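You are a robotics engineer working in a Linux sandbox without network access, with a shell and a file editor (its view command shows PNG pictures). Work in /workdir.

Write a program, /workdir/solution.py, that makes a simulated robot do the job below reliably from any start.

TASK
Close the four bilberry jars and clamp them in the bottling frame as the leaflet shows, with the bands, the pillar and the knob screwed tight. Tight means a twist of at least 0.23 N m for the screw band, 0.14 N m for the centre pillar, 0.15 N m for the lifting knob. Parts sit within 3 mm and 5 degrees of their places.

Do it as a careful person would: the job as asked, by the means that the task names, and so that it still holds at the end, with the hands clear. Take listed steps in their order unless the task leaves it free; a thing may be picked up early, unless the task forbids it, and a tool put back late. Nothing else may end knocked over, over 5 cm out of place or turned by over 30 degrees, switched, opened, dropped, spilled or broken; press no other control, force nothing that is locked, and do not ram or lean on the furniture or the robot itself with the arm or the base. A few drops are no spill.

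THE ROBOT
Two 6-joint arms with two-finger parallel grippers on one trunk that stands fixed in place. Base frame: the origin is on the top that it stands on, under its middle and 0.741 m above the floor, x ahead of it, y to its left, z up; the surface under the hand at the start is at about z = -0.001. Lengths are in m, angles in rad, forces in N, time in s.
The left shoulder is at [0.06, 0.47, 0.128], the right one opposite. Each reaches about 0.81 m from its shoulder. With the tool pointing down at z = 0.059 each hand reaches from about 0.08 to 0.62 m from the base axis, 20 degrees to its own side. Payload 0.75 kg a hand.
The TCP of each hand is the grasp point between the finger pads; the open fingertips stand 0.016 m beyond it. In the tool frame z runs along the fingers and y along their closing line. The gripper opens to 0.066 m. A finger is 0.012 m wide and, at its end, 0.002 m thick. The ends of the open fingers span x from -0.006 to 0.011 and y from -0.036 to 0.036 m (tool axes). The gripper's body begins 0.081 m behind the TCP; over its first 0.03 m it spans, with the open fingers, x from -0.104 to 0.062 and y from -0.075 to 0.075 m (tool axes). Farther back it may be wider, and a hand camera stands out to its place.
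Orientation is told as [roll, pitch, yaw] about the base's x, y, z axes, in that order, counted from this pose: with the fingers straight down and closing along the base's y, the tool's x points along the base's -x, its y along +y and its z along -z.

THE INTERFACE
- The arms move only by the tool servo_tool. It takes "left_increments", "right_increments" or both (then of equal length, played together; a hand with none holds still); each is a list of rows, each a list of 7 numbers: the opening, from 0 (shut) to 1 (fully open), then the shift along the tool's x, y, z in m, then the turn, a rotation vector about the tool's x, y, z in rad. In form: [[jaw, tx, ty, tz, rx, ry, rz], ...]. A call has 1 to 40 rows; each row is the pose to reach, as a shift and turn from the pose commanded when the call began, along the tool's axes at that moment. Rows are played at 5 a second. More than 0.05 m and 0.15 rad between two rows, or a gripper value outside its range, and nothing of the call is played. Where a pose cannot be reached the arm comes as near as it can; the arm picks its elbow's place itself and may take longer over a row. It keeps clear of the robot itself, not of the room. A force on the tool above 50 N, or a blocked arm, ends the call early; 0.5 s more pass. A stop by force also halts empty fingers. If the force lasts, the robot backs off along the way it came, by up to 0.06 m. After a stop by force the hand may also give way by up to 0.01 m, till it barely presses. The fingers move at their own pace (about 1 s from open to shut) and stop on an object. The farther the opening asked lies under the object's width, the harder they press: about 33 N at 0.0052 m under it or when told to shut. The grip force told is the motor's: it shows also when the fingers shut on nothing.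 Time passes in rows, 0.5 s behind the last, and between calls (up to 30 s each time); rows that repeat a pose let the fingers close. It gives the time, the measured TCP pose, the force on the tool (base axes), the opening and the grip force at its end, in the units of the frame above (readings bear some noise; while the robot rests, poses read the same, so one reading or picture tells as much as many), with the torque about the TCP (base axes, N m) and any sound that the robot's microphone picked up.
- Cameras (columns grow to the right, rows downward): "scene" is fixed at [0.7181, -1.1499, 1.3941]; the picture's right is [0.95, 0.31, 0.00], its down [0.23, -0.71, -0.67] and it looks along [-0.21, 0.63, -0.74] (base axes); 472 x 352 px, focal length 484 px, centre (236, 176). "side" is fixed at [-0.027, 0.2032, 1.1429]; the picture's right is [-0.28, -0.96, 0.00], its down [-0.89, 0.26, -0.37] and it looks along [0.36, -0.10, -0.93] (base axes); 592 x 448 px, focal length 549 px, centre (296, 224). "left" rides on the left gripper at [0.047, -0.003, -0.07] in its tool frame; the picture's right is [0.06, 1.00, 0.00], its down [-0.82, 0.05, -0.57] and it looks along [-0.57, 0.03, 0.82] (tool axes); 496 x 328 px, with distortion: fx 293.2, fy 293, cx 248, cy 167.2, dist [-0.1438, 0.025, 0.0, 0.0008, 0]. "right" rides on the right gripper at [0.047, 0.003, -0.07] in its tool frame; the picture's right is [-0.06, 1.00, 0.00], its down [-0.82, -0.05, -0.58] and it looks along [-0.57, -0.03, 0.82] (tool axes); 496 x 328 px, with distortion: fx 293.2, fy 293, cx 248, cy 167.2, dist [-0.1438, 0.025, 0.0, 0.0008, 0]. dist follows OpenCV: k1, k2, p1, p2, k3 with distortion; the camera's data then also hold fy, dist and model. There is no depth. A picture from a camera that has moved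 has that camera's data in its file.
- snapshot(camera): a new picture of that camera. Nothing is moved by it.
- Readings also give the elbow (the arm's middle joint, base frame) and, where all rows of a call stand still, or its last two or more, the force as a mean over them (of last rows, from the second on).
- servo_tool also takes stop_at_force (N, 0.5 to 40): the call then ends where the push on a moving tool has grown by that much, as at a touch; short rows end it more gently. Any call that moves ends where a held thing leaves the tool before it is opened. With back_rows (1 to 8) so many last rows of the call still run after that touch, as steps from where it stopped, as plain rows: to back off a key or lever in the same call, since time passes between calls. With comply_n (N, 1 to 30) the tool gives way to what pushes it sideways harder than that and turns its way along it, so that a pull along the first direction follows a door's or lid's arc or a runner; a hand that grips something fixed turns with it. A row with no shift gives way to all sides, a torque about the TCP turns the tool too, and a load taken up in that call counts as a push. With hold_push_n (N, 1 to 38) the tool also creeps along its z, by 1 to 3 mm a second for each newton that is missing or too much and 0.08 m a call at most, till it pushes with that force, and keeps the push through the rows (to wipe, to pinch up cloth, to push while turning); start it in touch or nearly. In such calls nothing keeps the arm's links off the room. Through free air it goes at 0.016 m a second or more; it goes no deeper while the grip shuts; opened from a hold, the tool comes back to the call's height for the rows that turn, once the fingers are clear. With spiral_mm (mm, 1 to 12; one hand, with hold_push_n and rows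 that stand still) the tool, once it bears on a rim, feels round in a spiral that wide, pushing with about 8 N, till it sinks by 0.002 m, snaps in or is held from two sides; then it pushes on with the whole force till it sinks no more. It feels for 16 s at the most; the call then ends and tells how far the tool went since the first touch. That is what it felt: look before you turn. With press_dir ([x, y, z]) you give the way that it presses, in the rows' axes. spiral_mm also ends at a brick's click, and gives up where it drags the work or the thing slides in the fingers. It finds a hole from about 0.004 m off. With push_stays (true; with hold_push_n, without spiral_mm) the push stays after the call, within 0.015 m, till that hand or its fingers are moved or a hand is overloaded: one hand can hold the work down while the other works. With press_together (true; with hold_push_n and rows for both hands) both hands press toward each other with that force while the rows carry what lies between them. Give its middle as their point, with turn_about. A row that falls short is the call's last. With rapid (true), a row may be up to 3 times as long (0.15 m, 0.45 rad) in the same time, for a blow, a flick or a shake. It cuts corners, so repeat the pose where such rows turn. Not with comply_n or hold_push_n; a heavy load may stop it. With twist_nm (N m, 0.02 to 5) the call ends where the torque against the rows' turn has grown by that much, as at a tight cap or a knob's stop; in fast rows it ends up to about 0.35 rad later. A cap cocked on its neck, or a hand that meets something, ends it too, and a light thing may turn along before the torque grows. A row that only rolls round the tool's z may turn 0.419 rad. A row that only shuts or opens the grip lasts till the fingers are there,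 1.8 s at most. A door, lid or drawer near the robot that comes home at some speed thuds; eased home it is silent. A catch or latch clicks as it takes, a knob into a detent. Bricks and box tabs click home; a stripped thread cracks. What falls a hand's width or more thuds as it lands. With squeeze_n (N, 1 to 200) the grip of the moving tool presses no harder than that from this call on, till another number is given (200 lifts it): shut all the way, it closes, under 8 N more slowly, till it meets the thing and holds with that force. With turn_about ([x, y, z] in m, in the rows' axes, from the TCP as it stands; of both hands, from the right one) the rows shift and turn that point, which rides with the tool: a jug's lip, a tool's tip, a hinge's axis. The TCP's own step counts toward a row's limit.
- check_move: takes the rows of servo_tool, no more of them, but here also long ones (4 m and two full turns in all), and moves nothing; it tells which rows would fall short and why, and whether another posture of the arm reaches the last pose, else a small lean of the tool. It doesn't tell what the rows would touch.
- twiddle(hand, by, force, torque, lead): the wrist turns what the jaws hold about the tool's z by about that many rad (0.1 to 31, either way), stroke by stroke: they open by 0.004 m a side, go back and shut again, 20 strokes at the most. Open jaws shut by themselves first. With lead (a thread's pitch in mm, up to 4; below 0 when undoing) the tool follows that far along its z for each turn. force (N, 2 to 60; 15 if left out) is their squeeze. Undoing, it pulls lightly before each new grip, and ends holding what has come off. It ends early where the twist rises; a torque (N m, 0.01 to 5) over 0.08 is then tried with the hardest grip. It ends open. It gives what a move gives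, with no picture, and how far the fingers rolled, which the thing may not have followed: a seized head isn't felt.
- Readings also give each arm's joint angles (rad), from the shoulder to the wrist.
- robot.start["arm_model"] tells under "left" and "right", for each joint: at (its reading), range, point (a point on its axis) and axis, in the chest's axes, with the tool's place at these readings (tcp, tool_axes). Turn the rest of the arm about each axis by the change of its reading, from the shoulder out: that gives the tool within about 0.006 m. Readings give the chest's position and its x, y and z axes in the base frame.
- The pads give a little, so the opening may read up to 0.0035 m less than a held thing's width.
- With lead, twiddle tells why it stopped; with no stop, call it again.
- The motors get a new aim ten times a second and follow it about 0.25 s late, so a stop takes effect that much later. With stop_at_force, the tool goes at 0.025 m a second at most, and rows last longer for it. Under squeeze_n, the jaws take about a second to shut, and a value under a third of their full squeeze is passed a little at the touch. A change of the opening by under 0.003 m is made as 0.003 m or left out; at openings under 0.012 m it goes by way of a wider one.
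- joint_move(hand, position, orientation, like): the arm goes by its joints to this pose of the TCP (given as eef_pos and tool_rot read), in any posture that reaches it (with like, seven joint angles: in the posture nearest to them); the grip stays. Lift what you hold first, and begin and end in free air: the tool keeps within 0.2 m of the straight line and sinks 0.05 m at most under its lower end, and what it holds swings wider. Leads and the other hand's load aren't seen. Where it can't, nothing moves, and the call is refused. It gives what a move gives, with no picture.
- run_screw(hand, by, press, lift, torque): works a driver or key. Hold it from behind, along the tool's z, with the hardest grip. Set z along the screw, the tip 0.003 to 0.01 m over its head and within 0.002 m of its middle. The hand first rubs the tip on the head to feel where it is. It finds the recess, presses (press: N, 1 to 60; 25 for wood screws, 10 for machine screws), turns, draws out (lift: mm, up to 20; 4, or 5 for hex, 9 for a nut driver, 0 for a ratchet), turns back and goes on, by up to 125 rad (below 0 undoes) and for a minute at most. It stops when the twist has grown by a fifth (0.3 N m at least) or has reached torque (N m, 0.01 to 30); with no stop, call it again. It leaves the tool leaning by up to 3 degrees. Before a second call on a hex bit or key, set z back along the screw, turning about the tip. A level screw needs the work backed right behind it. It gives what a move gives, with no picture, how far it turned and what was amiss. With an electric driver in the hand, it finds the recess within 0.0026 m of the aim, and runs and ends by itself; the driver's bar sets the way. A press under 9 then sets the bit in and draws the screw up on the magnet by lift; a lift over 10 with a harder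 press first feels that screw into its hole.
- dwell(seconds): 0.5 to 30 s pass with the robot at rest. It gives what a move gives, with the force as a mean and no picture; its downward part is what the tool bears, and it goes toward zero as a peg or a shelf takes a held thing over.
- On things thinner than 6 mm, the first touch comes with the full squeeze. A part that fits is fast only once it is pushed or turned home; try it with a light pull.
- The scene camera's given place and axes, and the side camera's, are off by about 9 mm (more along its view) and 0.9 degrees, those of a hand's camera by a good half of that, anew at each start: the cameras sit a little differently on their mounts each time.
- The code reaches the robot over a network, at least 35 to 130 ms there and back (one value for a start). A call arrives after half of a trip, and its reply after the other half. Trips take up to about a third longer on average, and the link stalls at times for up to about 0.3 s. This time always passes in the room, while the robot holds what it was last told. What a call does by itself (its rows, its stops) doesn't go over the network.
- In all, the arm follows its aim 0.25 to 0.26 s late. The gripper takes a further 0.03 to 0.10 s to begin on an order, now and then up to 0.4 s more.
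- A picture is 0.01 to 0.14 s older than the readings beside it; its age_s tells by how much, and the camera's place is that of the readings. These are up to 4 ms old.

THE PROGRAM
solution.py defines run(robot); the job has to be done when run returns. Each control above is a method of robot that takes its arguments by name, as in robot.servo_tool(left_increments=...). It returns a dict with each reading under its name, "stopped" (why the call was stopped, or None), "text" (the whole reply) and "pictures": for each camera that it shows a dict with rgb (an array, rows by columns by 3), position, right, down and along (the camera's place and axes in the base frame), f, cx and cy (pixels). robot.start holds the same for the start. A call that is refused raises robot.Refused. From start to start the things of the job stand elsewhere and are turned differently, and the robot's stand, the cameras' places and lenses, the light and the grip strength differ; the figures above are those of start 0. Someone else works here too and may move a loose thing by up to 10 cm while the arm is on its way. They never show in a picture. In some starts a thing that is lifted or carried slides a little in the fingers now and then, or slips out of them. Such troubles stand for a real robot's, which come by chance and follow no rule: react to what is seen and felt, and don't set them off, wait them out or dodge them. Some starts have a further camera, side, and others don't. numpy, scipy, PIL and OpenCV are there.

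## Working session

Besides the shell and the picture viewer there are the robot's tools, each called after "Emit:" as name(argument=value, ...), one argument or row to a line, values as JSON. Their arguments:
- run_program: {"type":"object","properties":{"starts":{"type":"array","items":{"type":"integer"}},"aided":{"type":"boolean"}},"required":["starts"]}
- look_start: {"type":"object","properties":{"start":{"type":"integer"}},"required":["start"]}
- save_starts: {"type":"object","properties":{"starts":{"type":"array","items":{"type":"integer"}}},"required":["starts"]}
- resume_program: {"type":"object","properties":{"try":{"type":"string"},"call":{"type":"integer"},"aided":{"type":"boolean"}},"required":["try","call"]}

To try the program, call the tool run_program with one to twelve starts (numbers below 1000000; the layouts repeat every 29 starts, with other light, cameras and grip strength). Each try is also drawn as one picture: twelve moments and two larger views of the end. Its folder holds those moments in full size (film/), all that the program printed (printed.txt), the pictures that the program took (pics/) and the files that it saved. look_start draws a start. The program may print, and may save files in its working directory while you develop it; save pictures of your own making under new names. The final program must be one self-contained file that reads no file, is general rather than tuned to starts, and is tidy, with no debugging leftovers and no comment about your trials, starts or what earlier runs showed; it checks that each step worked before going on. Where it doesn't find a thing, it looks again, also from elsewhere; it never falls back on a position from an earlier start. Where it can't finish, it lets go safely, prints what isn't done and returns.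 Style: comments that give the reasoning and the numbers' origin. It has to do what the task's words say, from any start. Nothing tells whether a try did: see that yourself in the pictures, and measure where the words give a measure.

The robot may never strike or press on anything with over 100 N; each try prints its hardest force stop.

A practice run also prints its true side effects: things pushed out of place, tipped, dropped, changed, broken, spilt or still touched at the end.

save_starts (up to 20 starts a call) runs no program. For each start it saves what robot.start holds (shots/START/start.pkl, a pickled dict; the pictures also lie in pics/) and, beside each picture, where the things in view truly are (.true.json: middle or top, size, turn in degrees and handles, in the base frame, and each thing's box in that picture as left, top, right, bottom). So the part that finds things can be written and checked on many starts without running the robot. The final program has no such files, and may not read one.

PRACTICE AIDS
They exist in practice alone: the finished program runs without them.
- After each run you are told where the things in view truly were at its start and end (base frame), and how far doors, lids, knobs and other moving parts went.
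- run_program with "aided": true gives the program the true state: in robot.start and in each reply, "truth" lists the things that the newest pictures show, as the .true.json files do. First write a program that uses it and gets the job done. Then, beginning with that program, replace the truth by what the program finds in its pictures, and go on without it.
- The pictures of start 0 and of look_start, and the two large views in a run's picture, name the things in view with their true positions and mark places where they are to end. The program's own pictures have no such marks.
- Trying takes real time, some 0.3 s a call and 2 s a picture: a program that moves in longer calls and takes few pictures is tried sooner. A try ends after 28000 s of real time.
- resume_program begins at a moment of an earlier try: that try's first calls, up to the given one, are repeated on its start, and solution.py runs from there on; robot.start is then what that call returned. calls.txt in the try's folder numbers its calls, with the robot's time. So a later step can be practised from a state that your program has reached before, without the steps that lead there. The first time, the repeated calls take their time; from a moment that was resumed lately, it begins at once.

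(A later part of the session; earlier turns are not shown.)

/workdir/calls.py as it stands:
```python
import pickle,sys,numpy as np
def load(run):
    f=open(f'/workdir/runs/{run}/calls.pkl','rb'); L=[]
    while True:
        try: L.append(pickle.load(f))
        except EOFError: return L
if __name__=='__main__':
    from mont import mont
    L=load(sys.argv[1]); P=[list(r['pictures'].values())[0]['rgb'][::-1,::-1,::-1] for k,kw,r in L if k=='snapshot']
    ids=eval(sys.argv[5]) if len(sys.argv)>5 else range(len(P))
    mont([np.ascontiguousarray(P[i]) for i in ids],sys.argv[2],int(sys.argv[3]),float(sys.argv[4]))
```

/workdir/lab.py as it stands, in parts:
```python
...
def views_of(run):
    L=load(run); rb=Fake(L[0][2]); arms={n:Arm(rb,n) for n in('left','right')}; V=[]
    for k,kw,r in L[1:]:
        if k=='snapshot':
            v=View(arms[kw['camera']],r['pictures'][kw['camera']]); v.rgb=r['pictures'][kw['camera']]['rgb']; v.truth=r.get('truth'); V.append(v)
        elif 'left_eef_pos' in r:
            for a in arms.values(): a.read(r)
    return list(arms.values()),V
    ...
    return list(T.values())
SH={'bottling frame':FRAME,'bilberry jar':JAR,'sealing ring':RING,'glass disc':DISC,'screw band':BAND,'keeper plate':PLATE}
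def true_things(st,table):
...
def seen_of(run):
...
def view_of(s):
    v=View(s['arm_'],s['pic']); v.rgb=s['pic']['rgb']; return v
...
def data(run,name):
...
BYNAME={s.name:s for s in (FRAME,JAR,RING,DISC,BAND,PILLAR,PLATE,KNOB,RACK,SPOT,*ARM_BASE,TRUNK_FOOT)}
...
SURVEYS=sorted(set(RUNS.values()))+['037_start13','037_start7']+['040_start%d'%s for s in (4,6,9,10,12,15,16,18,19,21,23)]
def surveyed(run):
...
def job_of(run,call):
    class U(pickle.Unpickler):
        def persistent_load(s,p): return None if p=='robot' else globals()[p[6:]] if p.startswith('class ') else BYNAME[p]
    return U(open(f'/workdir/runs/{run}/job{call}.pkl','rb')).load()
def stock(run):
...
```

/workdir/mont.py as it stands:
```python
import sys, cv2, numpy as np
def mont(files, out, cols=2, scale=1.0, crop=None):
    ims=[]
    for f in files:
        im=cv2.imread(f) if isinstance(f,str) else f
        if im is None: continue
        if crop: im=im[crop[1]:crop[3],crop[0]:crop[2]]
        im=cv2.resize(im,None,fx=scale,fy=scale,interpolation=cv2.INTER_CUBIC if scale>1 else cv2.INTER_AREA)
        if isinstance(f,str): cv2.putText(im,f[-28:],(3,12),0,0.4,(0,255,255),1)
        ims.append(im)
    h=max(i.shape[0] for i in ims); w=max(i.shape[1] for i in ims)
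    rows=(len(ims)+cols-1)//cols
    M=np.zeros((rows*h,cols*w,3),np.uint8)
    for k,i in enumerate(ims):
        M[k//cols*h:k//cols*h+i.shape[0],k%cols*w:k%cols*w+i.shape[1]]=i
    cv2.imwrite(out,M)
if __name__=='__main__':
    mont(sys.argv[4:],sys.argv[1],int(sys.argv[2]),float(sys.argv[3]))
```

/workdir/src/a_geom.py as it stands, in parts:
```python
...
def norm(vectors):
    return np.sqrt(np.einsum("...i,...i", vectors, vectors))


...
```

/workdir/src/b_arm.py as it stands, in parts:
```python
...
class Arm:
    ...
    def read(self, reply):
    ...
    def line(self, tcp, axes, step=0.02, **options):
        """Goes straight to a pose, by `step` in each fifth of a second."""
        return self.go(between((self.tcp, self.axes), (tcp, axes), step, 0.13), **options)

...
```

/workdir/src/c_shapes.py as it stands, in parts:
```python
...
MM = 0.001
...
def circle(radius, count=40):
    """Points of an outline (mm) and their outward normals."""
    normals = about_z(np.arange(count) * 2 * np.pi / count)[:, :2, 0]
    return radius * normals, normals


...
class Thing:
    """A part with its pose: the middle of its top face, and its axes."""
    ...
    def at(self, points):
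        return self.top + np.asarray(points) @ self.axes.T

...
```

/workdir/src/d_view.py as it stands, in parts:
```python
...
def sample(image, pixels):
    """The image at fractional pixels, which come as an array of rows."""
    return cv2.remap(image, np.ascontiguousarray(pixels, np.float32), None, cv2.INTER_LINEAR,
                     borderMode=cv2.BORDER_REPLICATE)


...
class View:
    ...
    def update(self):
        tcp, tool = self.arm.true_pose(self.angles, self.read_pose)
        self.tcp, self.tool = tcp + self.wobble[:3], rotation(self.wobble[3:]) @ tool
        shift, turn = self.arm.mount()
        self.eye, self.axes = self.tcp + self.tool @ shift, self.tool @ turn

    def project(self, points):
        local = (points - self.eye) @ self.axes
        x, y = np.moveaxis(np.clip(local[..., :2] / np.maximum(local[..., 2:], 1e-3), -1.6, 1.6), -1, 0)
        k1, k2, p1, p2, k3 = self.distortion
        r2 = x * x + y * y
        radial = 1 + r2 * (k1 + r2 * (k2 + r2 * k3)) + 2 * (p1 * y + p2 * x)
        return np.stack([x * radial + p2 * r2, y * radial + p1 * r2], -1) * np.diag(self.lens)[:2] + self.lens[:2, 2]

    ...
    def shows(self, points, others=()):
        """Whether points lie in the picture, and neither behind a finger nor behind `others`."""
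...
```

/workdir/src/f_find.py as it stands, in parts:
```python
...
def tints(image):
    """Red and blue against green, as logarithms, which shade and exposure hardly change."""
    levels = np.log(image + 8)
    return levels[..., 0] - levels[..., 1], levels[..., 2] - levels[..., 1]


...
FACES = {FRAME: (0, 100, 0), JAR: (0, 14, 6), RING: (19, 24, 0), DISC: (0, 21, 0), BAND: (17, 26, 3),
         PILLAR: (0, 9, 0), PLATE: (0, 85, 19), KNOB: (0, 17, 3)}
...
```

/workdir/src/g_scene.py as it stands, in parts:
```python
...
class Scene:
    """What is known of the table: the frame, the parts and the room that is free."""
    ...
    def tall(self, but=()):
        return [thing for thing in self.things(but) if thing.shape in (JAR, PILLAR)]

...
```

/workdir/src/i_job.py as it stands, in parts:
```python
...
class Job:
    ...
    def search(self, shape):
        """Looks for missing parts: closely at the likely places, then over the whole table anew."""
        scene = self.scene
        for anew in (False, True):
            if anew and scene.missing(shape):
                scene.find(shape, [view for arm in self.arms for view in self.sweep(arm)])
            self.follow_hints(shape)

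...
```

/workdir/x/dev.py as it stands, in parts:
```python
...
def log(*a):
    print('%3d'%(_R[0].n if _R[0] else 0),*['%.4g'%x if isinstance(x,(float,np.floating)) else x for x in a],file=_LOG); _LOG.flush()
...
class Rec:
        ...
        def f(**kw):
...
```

View /tmp/m.png

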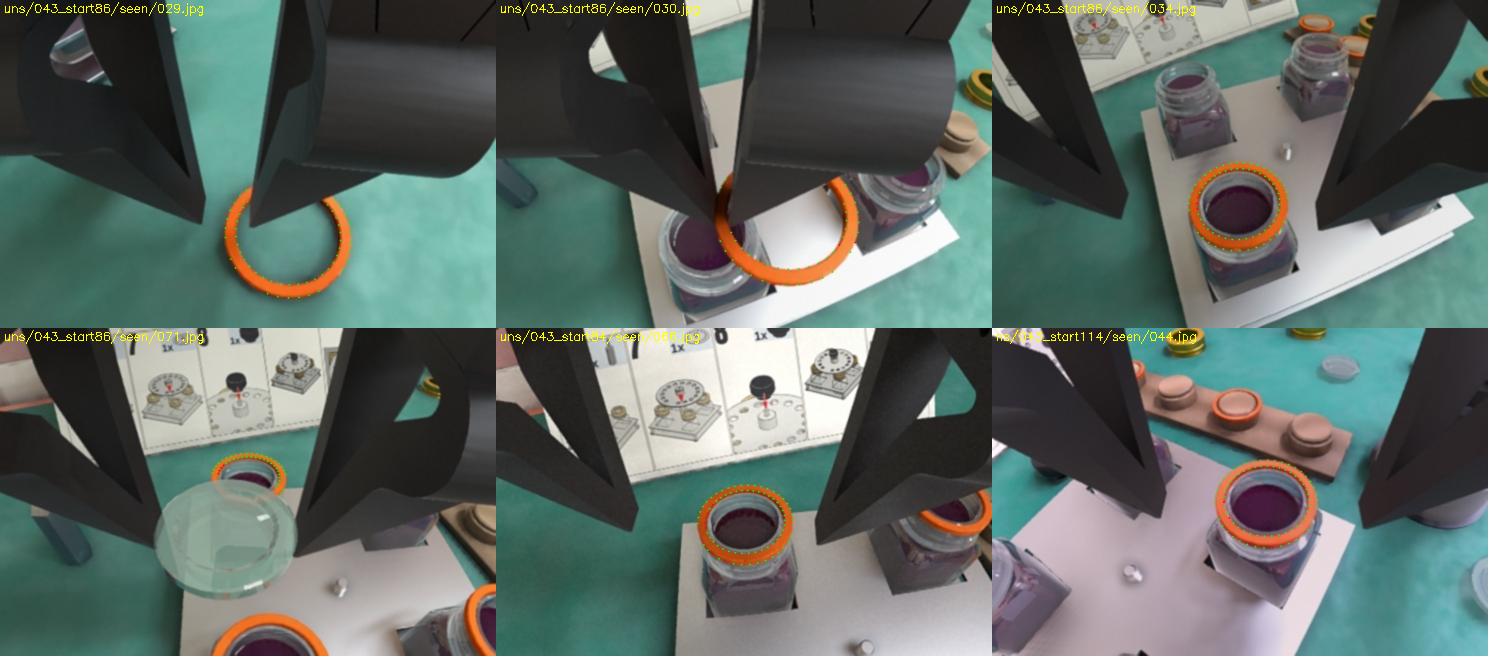

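```bash
cd /workdir && cat > /tmp/a.py <<'E'
from lab import *
import glob
D=[]
def face(v,t,oth=()):
    inner,outer,depth=FACES[t.shape]; o=circle((inner+outer)/2)[0]; P=t.at(np.c_[o,np.full(len(o),-depth)]*MM); ok=v.shows(P,oth)
    if ok.sum()<20: return None
    return np.stack(tints(sample(v.image,v.project(P)[None])[0][ok]),1)
for d in sorted(glob.glob('runs/043_*'))+sorted(glob.glob('runs/041_*')):
    run=d.split('/')[1]; S=seen_of(run); j=job_of(run,min(int(f.split('job')[-1][:-4]) for f in glob.glob(d+'/job*.pkl')))
    for s in S:
        if s['txt'] in('take','set','shed') and s['support']>.75:
            v=view_of(s); c=face(v,Thing(BYNAME[s['shape']],s['top'],s['axes']))
            if c is not None: D.append((run,s['shape'],'near',c))
    arms,V=views_of(run); V=V[:22]
    for a,b in zip(arms,j.arms): a.errors=b.errors
    for v in V:
        v.update()
        for t in j.scene.loose:
            if norm(v.eye-t.top)<.6 and (c:=face(v,t,j.scene.tall([t]))) is not None: D.append((run,t.shape.name,'far',c))
for run in SURVEYS:
    try: sc,_=stock(run); _,arms,V=surveyed(run)
    except Exception as e: print(run,e); continue
    for v in V:
        for t in sc.loose:
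            if norm(v.eye-t.top)<.6 and (c:=face(v,t,sc.tall([t]))) is not None: D.append((run,t.shape.name,'far',c))
pickle.dump(D,open('/tmp/tints.pkl','wb'))
E
time python3 - < /tmp/a.py
cat > /tmp/a.py <<'E'
from lab import *
D=pickle.load(open('/tmp/tints.pkl','rb')); ims=[]
col={'sealing ring':(0,0,255),'screw band':(0,170,170),'jar':(200,0,200)}
for w in('near','far'):
    im=np.full((800,600,3),255,'u1'); f=lambda r,b:(int(120+r*380),int(200-b*330))
    for x in np.arange(-2,1.3,.2):
        cv2.line(im,f(x,-2),f(x,1),(220,)*3); cv2.line(im,f(-1,x),f(2,x),(220,)*3); cv2.putText(im,'%.1f'%x,(f(x,0)[0],12),0,.35,0); cv2.putText(im,'%.1f'%x,(0,f(0,x)[1]),0,.35,0)
    for run,n,ww,c in D:
        if ww==w and n in col: cv2.circle(im,f(*np.median(c,0)),2,col[n],-1)
    cv2.line(im,f(0,-.1),f(1.2,-1.3),0); ims.append(im)
cv2.imwrite('/tmp/m.png',np.hstack(ims))
E
python3 - < /tmp/a.py
```

```text
Traceback (most recent call last):
  File "<stdin>", line 19, in <module>
  File "<string>", line 1067, in tall
  File "<string>", line 1043, in things
AttributeError: 'Scene' object has no attribute 'robot_parts'

real	0m35.741s
user	0m32.976s
sys	0m2.645s
Traceback (most recent call last):
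  File "<stdin>", line 2, in <module>
FileNotFoundError: [Errno 2] No such file or directory: '/tmp/tints.pkl'
```

View /tmp/m.png

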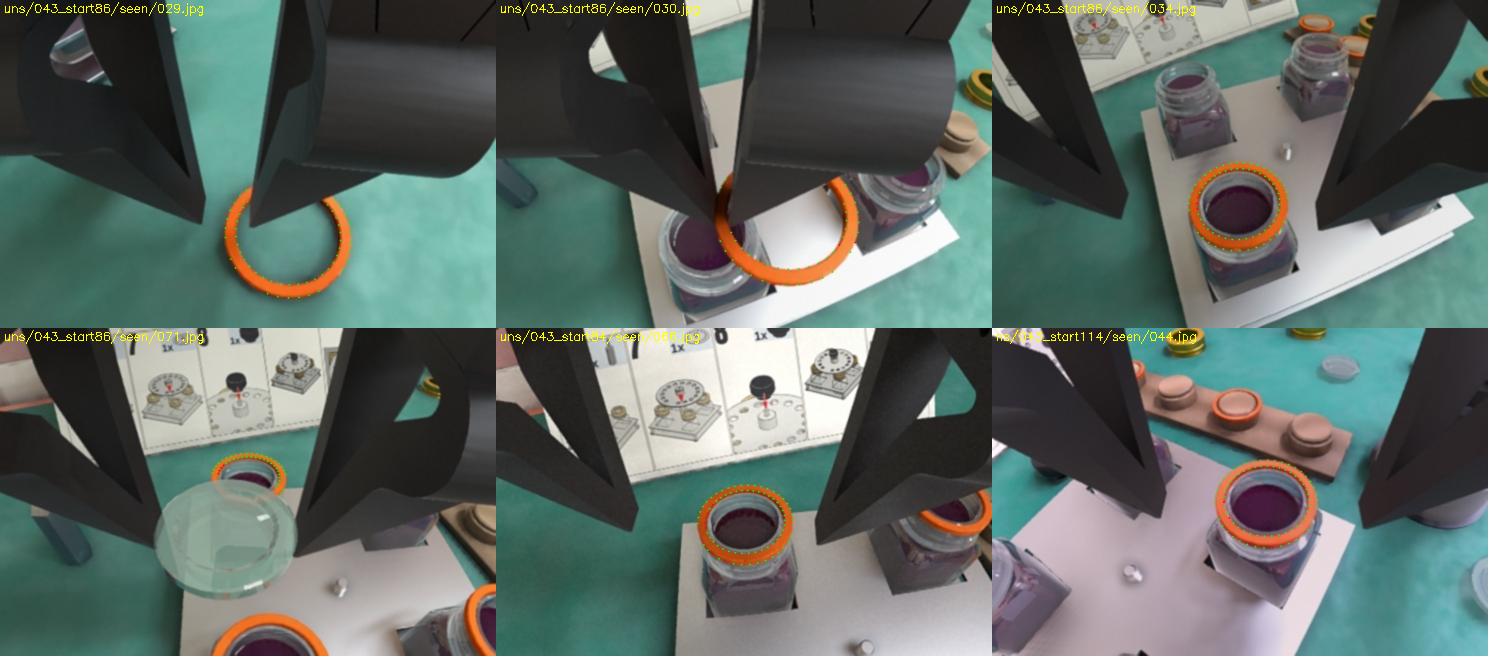

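```bash
cd /workdir && cp /tmp/a.py /tmp/plot.py; cat > /tmp/a.py <<'E'
from lab import *
import glob
Scene.robot_parts=[]
D=[]
def face(v,t,oth=()):
    inner,outer,depth=FACES[t.shape]; o=circle((inner+outer)/2)[0]; P=t.at(np.c_[o,np.full(len(o),-depth)]*MM); ok=v.shows(P,oth)
    if ok.sum()<20: return None
    return np.stack(tints(sample(v.image,v.project(P)[None])[0][ok]),1)
for d in sorted(glob.glob('runs/043_*'))+sorted(glob.glob('runs/041_*')):
    run=d.split('/')[1]; S=seen_of(run); j=job_of(run,min(int(f.split('job')[-1][:-4]) for f in glob.glob(d+'/job*.pkl')))
    for s in S:
        if s['txt'] in('take','set','shed') and s['support']>.75:
            v=view_of(s); c=face(v,Thing(BYNAME[s['shape']],s['top'],s['axes']))
            if c is not None: D.append((run,s['shape'],'near',c))
    arms,V=views_of(run); V=V[:22]
    for a,b in zip(arms,j.arms): a.errors=b.errors
    for v in V:
        v.update()
        for t in j.scene.loose:
            if norm(v.eye-t.top)<.6 and (c:=face(v,t,j.scene.tall([t]))) is not None: D.append((run,t.shape.name,'far',c))
for run in SURVEYS:
    try: sc,_=stock(run); _,arms,V=surveyed(run)
    except Exception as e: print(run,e); continue
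    for v in V:
        for t in sc.loose:
            if norm(v.eye-t.top)<.6 and (c:=face(v,t,sc.tall([t]))) is not None: D.append((run,t.shape.name,'far',c))
pickle.dump(D,open('/tmp/tints.pkl','wb'))
E
time python3 - < /tmp/a.py; python3 - < /tmp/plot.py
```

```text
real	1m7.449s
user	1m1.752s
sys	0m5.121s
```

View /tmp/m.png

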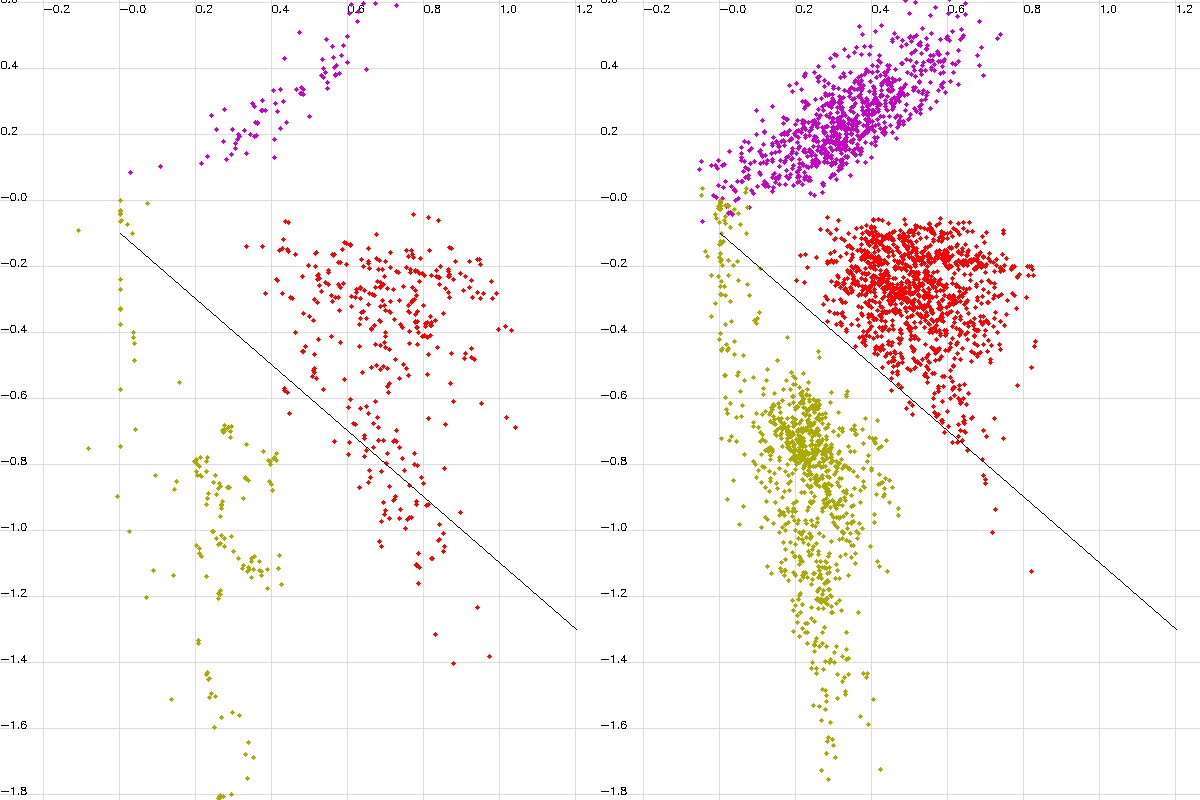

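```bash
cd /workdir && cat > /tmp/a.py <<'E'
from lab import *
L=load('043_start73')
for i in list(range(503,552,3)):
    T=L[i][2].get('truth') or []
    print(i,[(t['name'][:3],[round(x*1e3) for x in t['centre']],t['tilt']) for t in T if t['name'] in('sealing ring','glass disc') and not(.083<t['centre'][2]<.0935 and t['tilt']==0)])
E
python3 - < /tmp/a.py; awk '$1>=499 && $1<=535' runs/043_start73/log.txt | grep -v "centre\|lower" | cut -c1-150
```

```text
503 [('gla', [531, 142, 4], 0)]
506 [('gla', [531, 142, 4], 0)]
509 [('gla', [531, 142, 4], 0)]
512 [('gla', [531, 142, 4], 0)]
515 [('gla', [531, 142, 4], 0), ('sea', [133, 156, 16], 2), ('gla', [133, 156, 17], 2)]
518 [('gla', [531, 142, 4], 0), ('sea', [134, 154, 4], 2), ('gla', [134, 154, 5], 2)]
521 [('gla', [531, 142, 4], 0), ('sea', [134, 154, 0], 0), ('gla', [134, 154, 4], 0)]
524 [('gla', [531, 142, 4], 0), ('sea', [134, 154, 0], 0), ('gla', [134, 154, 4], 0)]
527 [('gla', [531, 142, 4], 0), ('sea', [134, 154, 0], 0), ('gla', [134, 154, 4], 0)]
530 [('gla', [531, 142, 4], 0), ('sea', [134, 154, 0], 0), ('gla', [134, 154, 4], 0)]
533 [('gla', [531, 142, 4], 0), ('sea', [134, 154, 0], 0), ('gla', [135, 154, 55], 0)]
536 [('gla', [531, 142, 4], 0), ('sea', [134, 154, 0], 0), ('gla', [305, 159, 110], 1)]
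539 [('gla', [531, 142, 4], 0), ('sea', [134, 154, 0], 0), ('gla', [305, 158, 103], 1)]
542 [('gla', [531, 142, 4], 0), ('sea', [134, 154, 0], 0), ('gla', [304, 159, 88], 2)]
545 [('gla', [531, 142, 4], 0), ('sea', [134, 154, 0], 0), ('gla', [304, 160, 88], 2)]
548 [('gla', [531, 142, 4], 0), ('sea', [134, 154, 0], 0)]
551 [('gla', [531, 142, 4], 0), ('sea', [134, 154, 0], 0)]
499 SEE 88 frame bottling frame sup 0.95 seen 0.38 d [ 0.23  0.56 -0.44] [ 1.62  1.54 -1.76]
499 SEE 89 set glass disc sup 0.83 seen 1.00 d [ 0.57 -0.53  2.47] [-17.62  52.58   3.63]
499   RESULT glass disc [ 0.4  -0.34 -2.54] tilt 3.2 sup 0.83 | TRUE off 0 top 6 tilt 0 fr -86 [365. 107.]
501 SEE 90 frame bottling frame sup 0.95 seen 0.34 d [-0.34 -0.35 -0.07] [-0.92  1.93  1.07]
501 SEE 91 set glass disc sup 0.84 seen 1.00 d [ 1.78 -0.11 -0.81] [  0.2  -52.77  -0.29]
501   RESULT glass disc [-0.85 -1.71  0.45] tilt 3.0 sup 0.84 | TRUE off 0 top 6 tilt 0 fr -86 [365. 107.]
501 TROUBLE the glass disc sits askew
501 SAVED
501 ===== glass disc left lean 0 cost 0.4705 [310.74  41.54  90.52] [134.   158.     7.77]
504 SEE 92 take glass disc sup 0.74 seen 1.00 d [ 5.88 -1.23 -0.75] [0. 0. 0.]
506 SEE 93 take glass disc sup 0.68 seen 1.00 d [ 0.07 -0.09  0.66] [0. 0. 0.]
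512   shut [ 1.08 -0.28  3.17] [ 0. -1.  2.] 0.0449 16.2
518   pose [1.4  0.34 2.66] tilt [-8. 31.] F [-1.  4.  6.] w 0.0449
518   pose [1.4  0.34 2.66] tilt [-8. 31.] F [-1.  4.  6.] w 0.0449
522 ===== glass disc left lean 0 cost 0.06915 [134.   158.     7.77] [306.66 156.69  89.96]
524 SEE 94 take glass disc sup 0.84 seen 1.00 d [-1.44  0.52 -0.37] [0. 0. 0.]
526 SEE 95 take glass disc sup 0.95 seen 1.00 d [-1.04  0.11  0.62] [0. 0. 0.]
532   shut [0.89 0.23 0.39] [-0.  0.  2.] 0.0445 12.9
535 SEE 96 held glass disc sup 0.77 seen 0.82 d [-0.02  0.12 -0.41] [  2.45 -27.22  -0.  ]
535 SEE 97 frame bottling frame sup 1.00 seen 0.12 d [ 0.7   1.25 -0.29] [ 0.67 -0.73 -1.9 ]
535 SEE 98 target sealing ring sup 0.88 seen 0.64 d [ 0.8  -1.19  1.17] [0. 0. 0.]
```

```bash
cd /workdir && python3 - <<'E'
import glob,re,numpy as np
np.set_printoptions(precision=1,suppress=True,linewidth=200)
R={}
for f in glob.glob('runs/043*/log.txt'):
    for l in open(f):
        if '=====' in l: n=l.split('===== ')[1].split(' left')[0].split(' right')[0]
        if '  shut' in l:
            v=[float(x) for x in re.search(r'\[(.*?)\]',l).group(1).split()]; w=float(l.split()[-2])
            R.setdefault(n+(' cradle' if 'ring' in n and w>.03 else ''),[]).append(v)
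for k,v in R.items():
    v=np.array(v); print(k,len(v),'z',np.percentile(v[:,2],[0,10,25,50,75,90,100]),'xy',np.percentile(np.hypot(*v[:,:2].T),[50,90,100]))
E
awk '$1>=506 && $1<=512' runs/043_start73/log.txt | cut -c1-150; grep -h "  ex " runs/043*/log.txt -A0 | awk '{print $3}' | sort -n | awk '{a[NR]=$1} END{print a[1],a[int(NR*.1)],a[int(NR/2)],a[int(NR*.9)],a[NR]}'
```

```text
jar 50 z [-4.3 -1.1 -0.8 -0.3  0.2  0.6  1.9] xy [0.7 1.4 2.1]
sealing ring cradle 52 z [-1.6  1.3  2.4  2.7  2.9  3.2  3.5] xy [1.  1.8 2.9]
sealing ring 50 z [-1.8 -1.1 -0.8 -0.4 -0.3 -0.1  3. ] xy [0.8 1.7 3.6]
glass disc 58 z [-4.4 -1.1 -0.7 -0.1  0.6  2.3  3.2] xy [0.8 1.7 4.6]
screw band 77 z [-2.3 -1.1 -0.8 -0.1  0.8  2.   8.3] xy [0.7 1.6 2.7]
centre pillar 14 z [-1.2 -1.  -0.7 -0.4 -0.   0.8  1.5] xy [0.6 1.2 1.6]
keeper plate 11 z [-1.  -0.1 -0.   0.3  0.7  0.9  2.2] xy [0.6 0.9 0.9]
lifting knob 13 z [-4.4 -0.9 -0.4  0.   0.4  0.8  2. ] xy [0.5 1.2 4.4]
506 SEE 93 take glass disc sup 0.68 seen 1.00 d [ 0.07 -0.09  0.66] [0. 0. 0.]
507     centre [0.04 0.54]
508     lower 8.013 2.374 0
509     lower 2.374 1.39 0.06271
510     lower 1.39 -3.07 0
512   shut [ 1.08 -0.28  3.17] [ 0. -1.  2.] 0.0449 16.2
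-4.6 -2.5  0.2 4.7
```

```bash
cd /workdir && python3 - <<'E'
import glob,re,numpy as np
for f in sorted(glob.glob('runs/043*/log.txt')):
    L=open(f).read().split('\n')
    for k,l in enumerate(L):
        if '=====' in l: h=l; k0=k
        if '  shut' in l and 'ring' not in h:
            v=[float(x) for x in re.search(r'\[(.*?)\]',l).group(1).split()]
            if abs(v[2])>2.2 or np.hypot(*v[:2])>3:
                print(f.split('/')[1][9:],h.split('[')[0].replace('=====',''),'|',' '.join('(%s)'%' '.join('%.1f'%float(x) for x in x.split()[2:]) for x in L[k0:k] if 'lower' in x),'|',v,'|',next((x.split('|')[0][4:50] for x in L[k:] if 'TROUBLE' in x or 'PUT' in x or '====' in x),''))
E
```

```text
114 542  screw band left lean 0 cost 3.391  | (4.1 2.4 0.1) (2.4 1.4 0.0) (1.4 -4.2 0.0) | [1.46, 0.11, 4.81] |   PUT screw band 
114 619  screw band left lean 0 cost 3.377  | (6.4 2.4 0.0) (2.4 -1.6 0.0) | [1.29, -0.57, 2.4] |   PUT screw band 
114 698  screw band left lean 0 cost 3.413  | (7.5 3.5 0.0) (3.5 -3.8 0.0) | [2.01, -0.6, 8.28] |   PUT screw band 
61 454  glass disc right lean 0.1 cost 1.192  | (6.6 4.6 0.0) (4.6 -3.0 0.0) | [0.8, -0.2, 3.04] |   PUT glass disc 
61 482  glass disc right lean 0.4 cost 13.36  | (3.6 1.0 0.7) | [-3.04, -2.91, -4.38] |   PUT glass disc 
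61 678  screw band left lean 0 cost 1.391  | (9.0 2.5 0.0) (2.5 2.0 0.0) (2.0 1.3 0.0) (1.3 0.4 0.7) | [-1.5, -0.23, -2.28] |   PUT screw band 
61 844  lifting knob right lean 0 cost 3.53  | (7.0 1.3 0.0) (1.3 -1.2 0.0) | [1.93, 4.0, 2.03] |   PUT lifting knob 
69 436  glass disc left lean 0.05 cost 0.5127  | (6.2 -3.7 0.0) | [3.13, -1.39, 2.43] |   PUT glass disc 
72 550  screw band left lean 0 cost 3.856  | (9.0 1.5 0.0) (1.5 -2.6 0.0) | [0.21, -0.42, 2.52] |   PUT screw band 
73 501  glass disc left lean 0 cost 0.4705  | (8.0 2.4 0.0) (2.4 1.4 0.1) (1.4 -3.1 0.0) | [1.08, -0.28, 3.17] | ===== glass disc left lean 0 cost 0.06915 [134
74 376  glass disc left lean 0 cost 0.3484  | (4.3 2.5 0.0) (2.5 -2.5 0.0) | [0.85, 0.84, 2.78] |   PUT glass disc 
74 595  screw band left lean 0 cost 0.15  | (6.8 1.3 0.0) (1.3 -2.0 0.0) | [0.79, 0.46, 2.65] |   PUT screw band 
81 488  glass disc right lean 0.3 cost 3.58  | (8.2 4.0 0.0) (4.0 -2.8 0.0) | [0.64, -0.13, 2.23] | TROUBLE the glass disc sits askew
81 923  lifting knob left lean 0.05 cost 14.86  | (3.8 0.8 0.0) | [0.13, -0.29, -4.43] |    PUT lifting knob 
82 512  glass disc left lean 0.5 cost 7.883  | (7.5 1.1 0.0) | [2.79, -3.66, 2.36] |   PUT glass disc 
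84 443  glass disc left lean 0.4 cost 5.892  | (6.2 4.7 0.0) (4.7 -3.3 1.6) | [1.67, -0.26, 2.38] |   PUT glass disc 
86  48  jar left lean 0.1 cost 2.505  | (3.5 0.7 0.1) | [-1.83, 1.09, -4.27] |   PUT jar 
86 630  screw band right lean 0 cost 0.3172  | (6.8 3.3 0.0) (3.3 -1.8 0.0) | [0.92, -0.48, 2.49] | ===== screw band left lean 0 cost 0.1129 [158.
86 927  keeper plate left lean 0 cost 0.3764  | (6.4 1.9 0.0) (1.9 -2.1 0.0) | [0.83, 0.46, 2.24] |   PUT keeper plate 
```

```bash
cd /workdir && grep -n "FATAL" runs/043_start73/log.txt | head -2; grep -B14 -m1 "REFUSED" runs/043_start73/log.txt | cut -c1-220; cat > /tmp/a.py <<'E'
from lab import *
import glob
np.set_printoptions(precision=3,suppress=True,linewidth=200)
L=load('043_start73'); n=next(i for i,x in enumerate(L) if 'refused' in x[2]); name='left' if 'left_increments' in L[n][1] else 'right'
D=data('043_start73',name)
for d in [d for d in D if d['i']<n][-14:]: print(d['i'],d['seg'],d['n'],'q',d['q'][:3],'c-q',d['c']-d['q'],'tau',d['tau'][1:3])
E
python3 - < /tmp/a.py
```

```text
569:724 FATAL Traceback (most recent call last):
701   stroke 7.92 R 2.57 [ 0.28 -0.21  2.05] [ 1. -7.] [-0. -0.  4.] 0.0519 | TRUE ? fr -86 [365. 107.]
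708    [servo_tool] stopped in row 10 (left hand): the torque grew by the amount asked | STOP
710     tight R 2.112 tq 0.04 [-1.  0.  2.] 0.0511
711     tight R 2.140 tq 0.15 [-3.  4.  2.] 0.0511
712     tight R 2.143 tq 0.38 [-1.  1.  4.] 0.0511
713     tight R 2.149 tq 0.43 [-1.  1.  4.] 0.0511
713   SCREWED screw band 12.72 0.4293 -0.05909
717   ex -0.3
717   PUT screw band | TRUE ? fr -86 [365. 107.]
717 SAVED
717 ===== screw band right lean 0.7 cost 16.13 [ 717.78 -193.51   15.77] [206.   -34.    15.77]
721 SEE 124 take screw band sup 0.93 seen 1.00 d [-0.37 -2.28  1.78] [0. 0. 0.]
723 SEE 125 take screw band sup 0.14 seen 1.00 d [ 5.78 -3.17 -1.  ] [0. 0. 0.]
723 TROUBLE the screw band is not where it was
724 REFUSED servo_tool row 1 steps farther than a row can; nothing moved
661 1 2 q [0.787 0.549 1.614] c-q [ 0.006 -0.029  0.002 -0.004  0.     0.015] tau [-0.667 -0.062]
662 1 10 q [0.786 0.475 1.547] c-q [ 0.002 -0.051 -0.003 -0.002  0.005  0.004] tau [1.812 1.253]
663 1 25 q [1.374 0.74  1.133] c-q [ 0.008 -0.01   0.009 -0.003 -0.01   0.013] tau [-0.637 -0.595]
664 1 5 q [1.371 0.746 1.221] c-q [ 0.007 -0.    -0.009 -0.003  0.005  0.013] tau [-1.134 -0.888]
665 1 3 q [1.371 0.764 1.219] c-q [ 0.008 -0.006 -0.007 -0.001 -0.002  0.014] tau [-0.976  0.274]
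666 1 5 q [1.366 0.778 1.218] c-q [ 0.006 -0.005 -0.006 -0.002  0.004  0.009] tau [-1.953 -0.607]
667 1 3 q [1.366 0.778 1.217] c-q [ 0.006 -0.001 -0.005 -0.002  0.002  0.009] tau [-3.135 -0.25 ]
668 1 2 q [1.365 0.778 1.217] c-q [ 0.007 -0.029 -0.004 -0.004  0.002  0.011] tau [-0.61   0.049]
669 1 2 q [1.365 0.779 1.216] c-q [ 0.007 -0.029 -0.004 -0.007  0.     0.015] tau [0.068 0.401]
670 1 4 q [1.361 0.745 1.185] c-q [ 0.005 -0.049 -0.011 -0.003  0.001  0.013] tau [2.202 1.336]
671 1 3 q [1.362 0.646 1.297] c-q [ 0.01  -0.048  0.006 -0.002 -0.005  0.016] tau [ 1.858 -0.907]
672 1 31 q [-0.001 -0.229  1.548] c-q [-0.007 -0.038  0.014  0.002  0.006 -0.002] tau [ 1.079 -0.591]
720 1 23 q [0.461 0.766 1.021] c-q [ 0.007 -0.038  0.037 -0.015 -0.015  0.017] tau [-1.226 -0.945]
722 1 24 q [0.431 1.236 0.458] c-q [ 0.003 -0.076  0.091 -0.018 -0.049  0.02 ] tau [-0.579  0.824]
```

```bash
cd /workdir && cat > /tmp/a.py <<'E'
from lab import *
import glob
np.set_printoptions(precision=0,suppress=True,linewidth=200)
L=load('043_start73'); name='right'
D=data('043_start73',name)
for d in D:
    if d['n']==0 or (abs(d['q'][0])<.03 and abs(d['q'][1]+.23)<.05): print(d['i'],d['seg'],d['n'],(d['c']-d['q'])*1e3)
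for d in D:
    t=[l for l in L[d['i']][2]['text'].split('\n') if not l.startswith(('left_','right_','chest','time','taken','truth')) and 'stops so far' not in l]
    if t: print(d['i'],t[0][:200])
E
python3 - < /tmp/a.py
```

```text
1 1 0 [ -1. -20.  -3.   2.   1.  -2.]
2 1 7 [ -7. -16.  -3.   3.   5.  -7.]
49 1 20 [ -3. -18.  -3.  -3.  10.  -5.]
217 1 36 [ -6. -23.   4.   1.  -1.   1.]
270 1 36 [ -7. -19.  -2.   4.   6.  -2.]
326 1 36 [ -4. -21.   6.   6.   3.   3.]
393 1 32 [ -3. -22.   7.   1.  -2.   2.]
502 1 27 [  4. -20.   6.   1.  -3.   4.]
599 1 32 [ -1. -23.   6.   1.   5.   2.]
672 1 31 [ -7. -38.  14.   2.   6.  -2.]
729 1 30 [ -6. -57.  26.   0.   9.  -5.]
2 right joints allow a turn about the tool's z of: [2.967, -2.967]
27 right joints allow a turn about the tool's z of: [2.967, -2.967]
29 right joints allow a turn about the tool's z of: [2.967, -2.967]
31 right joints allow a turn about the tool's z of: [2.967, -2.967]
33 right joints allow a turn about the tool's z of: [2.967, -2.967]
35 right joints allow a turn about the tool's z of: [2.967, -2.967]
37 right joints allow a turn about the tool's z of: [2.967, -2.967]
39 right joints allow a turn about the tool's z of: [4.014, -1.92]
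41 right joints allow a turn about the tool's z of: [3.142, -2.793]
43 right joints allow a turn about the tool's z of: [2.443, -3.665]
45 right joints allow a turn about the tool's z of: [1.571, -4.363]
47 right joints allow a turn about the tool's z of: [0.698, -5.236]
49 right joints allow a turn about the tool's z of: [3.142, -2.967]
173 right joints allow a turn about the tool's z of: [2.269, -3.84]
175 right joints allow a turn about the tool's z of: [2.269, -3.665]
177 right joints allow a turn about the tool's z of: [2.269, -3.665]
178 right joints allow a turn about the tool's z of: [2.269, -3.665]
179 right joints allow a turn about the tool's z of: [2.269, -3.665]
180 right joints allow a turn about the tool's z of: [2.269, -3.665]
181 right joints allow a turn about the tool's z of: [2.269, -3.665]
182 right joints allow a turn about the tool's z of: [2.269, -3.665]
183 right joints allow a turn about the tool's z of: [2.269, -3.665]
184 right joints allow a turn about the tool's z of: [2.269, -3.665]
185 right joints allow a turn about the tool's z of: [2.269, -3.665]
186 right joints allow a turn about the tool's z of: [2.269, -3.665]
187 right joints allow a turn about the tool's z of: [2.269, -3.665]
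188 right joints allow a turn about the tool's z of: [2.269, -3.665]
189 right joints allow a turn about the tool's z of: [2.269, -3.665]
190 right joints allow a turn about the tool's z of: [2.269, -3.665]
191 right joints allow a turn about the tool's z of: [2.269, -3.84]
193 right joints allow a turn about the tool's z of: [2.269, -3.665]
195 right joints allow a turn about the tool's z of: [2.269, -3.665]
196 right joints allow a turn about the tool's z of: [2.269, -3.665]
197 right joints allow a turn about the tool's z of: [2.269, -3.665]
198 right joints allow a turn about the tool's z of: [2.269, -3.665]
199 right joints allow a turn about the tool's z of: [2.269, -3.665]
200 right joints allow a turn about the tool's z of: [2.269, -3.665]
201 right joints allow a turn about the tool's z of: [2.269, -3.665]
202 right joints allow a turn about the tool's z of: [2.269, -3.665]
203 right joints allow a turn about the tool's z of: [3.665, -2.269]
204 right joints allow a turn about the tool's z of: [3.665, -2.269]
205 right joints allow a turn about the tool's z of: [3.665, -2.269]
206 right joints allow a turn about the tool's z of: [3.665, -2.269]
207 right joints allow a turn about the tool's z of: [3.665, -2.269]
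208 right joints allow a turn about the tool's z of: [3.665, -2.269]
209 right joints allow a turn about the tool's z of: [3.665, -2.269]
210 right joints allow a turn about the tool's z of: [3.665, -2.269]
211 right joints allow a turn about the tool's z of: [3.665, -2.269]
213 right joints allow a turn about the tool's z of: [3.665, -2.269]
214 right joints allow a turn about the tool's z of: [3.665, -2.269]
215 right joints allow a turn about the tool's z of: [3.665, -2.269]
216 right joints allow a turn about the tool's z of: [3.84, -2.269]
217 right joints allow a turn about the tool's z of: [3.142, -2.967]
245 right joints allow a turn about the tool's z of: [1.92, -4.014]
247 right joints allow a turn about the tool's z of: [2.094, -3.84]
249 right joints allow a turn about the tool's z of: [2.094, -3.84]
250 right joints allow a turn about the tool's z of: [2.094, -3.84]
251 right joints allow a turn about the tool's z of: [2.094, -3.84]
252 right joints allow a turn about the tool's z of: [2.094, -3.84]
253 right joints allow a turn about the tool's z of: [2.094, -3.84]
254 right joints allow a turn about the tool's z of: [2.094, -3.84]
255 right joints allow a turn about the tool's z of: [2.094, -3.84]
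256 right joints allow a turn about the tool's z of: [2.094, -3.84]
257 right joints allow a turn about the tool's z of: [2.094, -3.84]
258 right joints allow a turn about the tool's z of: [3.665, -2.269]
259 right joints allow a turn about the tool's z of: [3.665, -2.269]
260 right joints allow a turn about the tool's z of: [3.665, -2.269]
261 right joints allow a turn about the tool's z of: [3.665, -2.269]
262 right joints allow a turn about the tool's z of: [3.665, -2.269]
263 right joints allow a turn about the tool's z of: [3.665, -2.269]
264 right joints allow a turn about the tool's z of: [3.665, -2.269]
266 right joints allow a turn about the tool's z of: [3.665, -2.269]
267 right joints allow a turn about the tool's z of: [3.665, -2.269]
268 right joints allow a turn about the tool's z of: [3.665, -2.269]
269 right joints allow a turn about the tool's z of: [3.84, -2.269]
270 right joints allow a turn about the tool's z of: [3.142, -2.967]
299 right joints allow a turn about the tool's z of: [2.094, -3.84]
301 right joints allow a turn about the tool's z of: [2.269, -3.84]
303 right joints allow a turn about the tool's z of: [2.269, -3.84]
304 right joints allow a turn about the tool's z of: [2.269, -3.84]
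305 right joints allow a turn about the tool's z of: [2.269, -3.84]
306 right joints allow a turn about the tool's z of: [2.269, -3.84]
307 right joints allow a turn about the tool's z of: [2.269, -3.84]
308 right joints allow a turn about the tool's z of: [2.269, -3.84]
309 right joints allow a turn about the tool's z of: [2.269, -3.84]
310 right joints allow a turn about the tool's z of: [2.269, -3.84]
311 right joints allow a turn about the tool's z of: [2.269, -3.84]
312 right joints allow a turn about the tool's z of: [2.269, -3.84]
313 right joints allow a turn about the tool's z of: [3.665, -2.269]
314 right joints allow a turn about the tool's z of: [3.665, -2.269]
315 right joints allow a turn about the tool's z of: [3.665, -2.269]
316 right joints allow a turn about the tool's z of: [3.665, -2.269]
317 right joints allow a turn about the tool's z of: [3.665, -2.269]
318 right joints allow a turn about the tool's z of: [3.665, -2.269]
319 right joints allow a turn about the tool's z of: [3.665, -2.269]
320 right joints allow a turn about the tool's z of: [3.665, -2.269]
322 right joints allow a turn about the tool's z of: [3.665, -2.269]
323 right joints allow a turn about the tool's z of: [3.665, -2.269]
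324 right joints allow a turn about the tool's z of: [3.665, -2.269]
325 right joints allow a turn about the tool's z of: [3.665, -2.269]
326 right joints allow a turn about the tool's z of: [3.142, -2.967]
356 right joints allow a turn about the tool's z of: [5.76, -0.175]
358 right joints allow a turn about the tool's z of: [5.76, -0.175]
360 right joints allow a turn about the tool's z of: [5.76, -0.175]
361 right joints allow a turn about the tool's z of: [5.76, -0.175]
362 right joints allow a turn about the tool's z of: [5.76, -0.175]
363 right joints allow a turn about the tool's z of: [5.76, -0.175]
364 right joints allow a turn about the tool's z of: [5.76, -0.175]
365 right joints allow a turn about the tool's z of: [5.76, -0.175]
366 right joints allow a turn about the tool's z of: [5.76, -0.175]
367 right joints allow a turn about the tool's z of: [5.76, -0.175]
368 right joints allow a turn about the tool's z of: [5.76, -0.175]
370 right joints allow a turn about the tool's z of: [5.76, -0.175]
372 right joints allow a turn about the tool's z of: [5.76, -0.175]
373 right joints allow a turn about the tool's z of: [5.76, -0.175]
374 right joints allow a turn about the tool's z of: [5.76, -0.175]
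375 right joints allow a turn about the tool's z of: [5.76, -0.175]
376 right joints allow a turn about the tool's z of: [5.76, -0.175]
377 right joints allow a turn about the tool's z of: [5.76, -0.175]
378 right joints allow a turn about the tool's z of: [5.76, -0.175]
379 right joints allow a turn about the tool's z of: [2.443, -3.491]
380 right joints allow a turn about the tool's z of: [2.443, -3.491]
381 right joints allow a turn about the tool's z of: [2.443, -3.491]
382 right joints allow a turn about the tool's z of: [2.443, -3.491]
383 right joints allow a turn about the tool's z of: [2.443, -3.491]
384 right joints allow a turn about the tool's z of: [2.443, -3.491]
385 right joints allow a turn about the tool's z of: [2.443, -3.491]
386 right joints allow a turn about the tool's z of: [2.443, -3.491]
387 right joints allow a turn about the tool's z of: [2.443, -3.491]
389 right joints allow a turn about the tool's z of: [2.443, -3.491]
390 right joints allow a turn about the tool's z of: [2.443, -3.491]
391 right joints allow a turn about the tool's z of: [2.443, -3.491]
392 right joints allow a turn about the tool's z of: [2.443, -3.491]
393 right joints allow a turn about the tool's z of: [3.142, -2.967]
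475 right joints allow a turn about the tool's z of: [3.142, -2.967]
477 right joints allow a turn about the tool's z of: [3.142, -2.967]
479 right joints allow a turn about the tool's z of: [3.142, -2.967]
480 right joints allow a turn about the tool's z of: [3.142, -2.967]
481 right joints allow a turn about the tool's z of: [3.142, -2.967]
482 right joints allow a turn about the tool's z of: [3.142, -2.967]
483 right joints allow a turn about the tool's z of: [3.142, -2.967]
484 right joints allow a turn about the tool's z of: [3.142, -2.967]
485 right joints allow a turn about the tool's z of: [3.142, -2.967]
486 right joints allow a turn about the tool's z of: [3.142, -2.967]
487 right joints allow a turn about the tool's z of: [2.967, -2.967]
489 right joints allow a turn about the tool's z of: [2.967, -2.967]
490 right joints allow a turn about the tool's z of: [2.967, -2.967]
491 right joints allow a turn about the tool's z of: [2.967, -2.967]
492 right joints allow a turn about the tool's z of: [2.967, -2.967]
493 right joints allow a turn about the tool's z of: [2.967, -2.967]
494 right joints allow a turn about the tool's z of: [2.967, -2.967]
495 right joints allow a turn about the tool's z of: [2.967, -2.967]
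496 right joints allow a turn about the tool's z of: [2.967, -2.967]
497 right joints allow a turn about the tool's z of: [2.967, -2.967]
498 right joints allow a turn about the tool's z of: [2.967, -2.967]
500 right joints allow a turn about the tool's z of: [2.967, -2.967]
502 right joints allow a turn about the tool's z of: [3.142, -2.967]
580 right joints allow a turn about the tool's z of: [2.967, -2.967]
582 right joints allow a turn about the tool's z of: [2.967, -2.967]
584 right joints allow a turn about the tool's z of: [2.967, -2.967]
585 right joints allow a turn about the tool's z of: [2.967, -2.967]
586 right joints allow a turn about the tool's z of: [2.967, -2.967]
587 right joints allow a turn about the tool's z of: [2.967, -2.967]
588 right joints allow a turn about the tool's z of: [2.967, -2.967]
589 right joints allow a turn about the tool's z of: [2.967, -2.967]
590 right joints allow a turn about the tool's z of: [2.967, -2.967]
591 right joints allow a turn about the tool's z of: [2.967, -2.967]
592 right joints allow a turn about the tool's z of: [2.967, -2.967]
593 right joints allow a turn about the tool's z of: [2.967, -2.967]
594 right joints allow a turn about the tool's z of: [2.967, -2.967]
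595 right joints allow a turn about the tool's z of: [2.967, -2.967]
596 right joints allow a turn about the tool's z of: [2.967, -2.967]
597 right joints allow a turn about the tool's z of: [2.967, -2.967]
598 right joints allow a turn about the tool's z of: [2.967, -2.967]
599 right joints allow a turn about the tool's z of: [3.142, -2.967]
651 right joints allow a turn about the tool's z of: [3.142, -2.967]
653 right joints allow a turn about the tool's z of: [3.142, -2.967]
655 right joints allow a turn about the tool's z of: [3.142, -2.967]
656 right joints allow a turn about the tool's z of: [3.142, -2.967]
657 right joints allow a turn about the tool's z of: [3.142, -2.967]
658 right joints allow a turn about the tool's z of: [3.142, -2.967]
659 right joints allow a turn about the tool's z of: [3.142, -2.967]
660 right joints allow a turn about the tool's z of: [3.142, -2.967]
661 right joints allow a turn about the tool's z of: [3.142, -2.967]
662 right joints allow a turn about the tool's z of: [3.142, -2.967]
663 right joints allow a turn about the tool's z of: [2.967, -2.967]
664 right joints allow a turn about the tool's z of: [2.967, -2.967]
665 right joints allow a turn about the tool's z of: [2.967, -2.967]
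666 right joints allow a turn about the tool's z of: [2.967, -2.967]
667 right joints allow a turn about the tool's z of: [2.967, -2.967]
668 right joints allow a turn about the tool's z of: [2.967, -2.967]
669 right joints allow a turn about the tool's z of: [2.967, -2.967]
670 right joints allow a turn about the tool's z of: [2.967, -2.967]
671 right joints allow a turn about the tool's z of: [2.967, -2.967]
672 right joints allow a turn about the tool's z of: [3.142, -2.967]
720 right joints allow a turn about the tool's z of: [2.793, -3.142]
722 right joints allow a turn about the tool's z of: [2.793, -3.142]
725 right joints allow a turn about the tool's z of: [2.793, -3.142]
726 right joints allow a turn about the tool's z of: [2.793, -3.142]
727 right joints allow a turn about the tool's z of: [2.793, -3.142]
728 right joints allow a turn about the tool's z of: [2.793, -3.142]
729 right joints allow a turn about the tool's z of: [3.142, -2.967]
```

```bash
cd /workdir && cat > /tmp/a.py <<'E'
from lab import *
import glob
np.set_printoptions(precision=0,suppress=True,linewidth=200)
A={}
for d in sorted(glob.glob('runs/043_*')):
    run=d.split('/')[1]
    for name in('left','right'):
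        D=A[run,name]=data(run,name)
        print(run[9:],name[0],' '.join('%d/%d:%.0f,%.0f'%(d['i'],d['seg'],*((d['c']-d['q'])[1:3]*1e3)) for d in D if d['n']>10 and abs(d['q'][0])<.03 and abs(d['q'][1]+.23)<.05))
pickle.dump(A,open('/tmp/A.pkl','wb'))
E
python3 - < /tmp/a.py
```

```text
114 l 26/1:-20,-4 422/1:-13,-9 520/1:1,-8 596/3:-21,-5 674/5:-21,-14 751/7:-16,1 1025/13:-18,-19
114 r 2/1:-12,-5
61 l 26/1:-23,5 183/1:-20,3 350/1:-15,0 405/1:-16,-5 845/5:-21,1
61 r 2/1:-21,7 49/1:-15,-2 321/1:-13,-2 376/1:-14,-2 679/7:-18,-12 934/9:-18,-2
66 l 26/1:-19,1 160/1:-21,-10 214/1:-18,1 319/1:-20,-6 372/1:-21,3 427/1:-16,-2 527/1:-20,-10 603/1:-17,3 726/3:-21,1 805/5:-19,-2 1016/9:-22,1 1121/11:-23,3
66 r 2/1:-18,3 49/1:-21,1 186/1:-18,-1 241/1:-20,0 343/1:-17,-4 400/1:-18,0 502/1:-19,-1 557/1:-16,-1 674/3:-20,-1 748/3:-32,2 832/3:-47,5 1040/3:-61,9
69 l 26/1:-22,5 173/1:-21,4 335/1:-21,1 411/1:-33,5 462/1:-34,11 775/3:-19,0 1045/9:-17,-4
69 r 2/1:-15,-1
72 l 26/1:-19,-2 167/1:-21,3 223/1:-20,-2 335/1:-17,3 395/1:-18,4 479/1:-15,-5 612/3:-17,-3 1002/9:-16,-6
72 r 2/1:-20,-2 49/1:-22,3 196/1:-21,-3 306/1:-23,7 366/1:-22,3 450/1:-20,0 552/3:-17,-4 768/5:-21,1
73 l 26/1:-20,3 172/1:-13,-4 244/1:-20,4 298/1:-13,-6 355/1:-16,3 474/1:-23,7 579/1:-21,3 650/3:-22,7 719/5:-15,-0
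73 r 49/1:-18,-3 217/1:-23,4 270/1:-19,-2 326/1:-21,6 393/1:-22,7 502/1:-20,6 599/1:-23,6 672/1:-38,14 729/1:-57,26
74 l 26/1:-20,-2 162/1:-23,-7 214/1:-19,-11 268/1:-19,-1 322/1:-19,-2 400/1:-17,-13 574/3:-21,1 722/7:-22,-2 957/13:-22,-1
74 r 2/1:-23,4 671/1:-61,16 745/1:-79,24
81 l 26/1:-19,-4 1190/9:-21,4
81 r 2/1:-19,0 761/5:-38,4
82 l 26/1:-24,4 262/1:-16,-14 318/1:-26,-4 373/1:-17,-14 431/1:-22,7 486/1:9,-23 541/1:4,-13 665/3:-15,-3 740/5:-19,-15 983/11:-21,-10
82 r 2/1:-19,-1 49/1:-21,3 292/1:-20,4 345/1:-22,-2 404/1:-23,-4 458/1:-18,-4 513/1:-15,-2 611/3:-18,5 686/3:-34,13 760/3:-55,24
83 l 26/1:-23,4 189/1:-17,-5 345/1:-15,-5 403/1:-16,-8 458/1:-17,-5 775/3:-21,2 956/7:-19,2 1065/9:-19,1
83 r 49/1:-24,2 320/1:-22,4 373/1:-22,5 430/1:-20,-2 719/5:-22,1 794/5:-36,3 983/5:-54,12
84 l 26/1:-17,4 171/1:-24,6 336/1:-15,-4 389/1:-17,1 472/1:-15,1 928/7:4,1 1046/9:-17,2
84 r 2/1:-15,1 49/1:-14,-2 308/1:-21,4 362/1:-14,-1 444/1:-18,1 698/5:-22,6 774/5:-36,18
86 l 26/1:-24,7 222/1:-27,-7 279/1:-19,-2 354/1:-40,11 442/1:-34,-1 547/1:-27,-15 632/3:-24,2 796/7:-18,-6 1041/13:-20,-2
86 r 2/1:-15,-1 252/1:-14,-3 740/3:-48,6 823/3:-58,7
```

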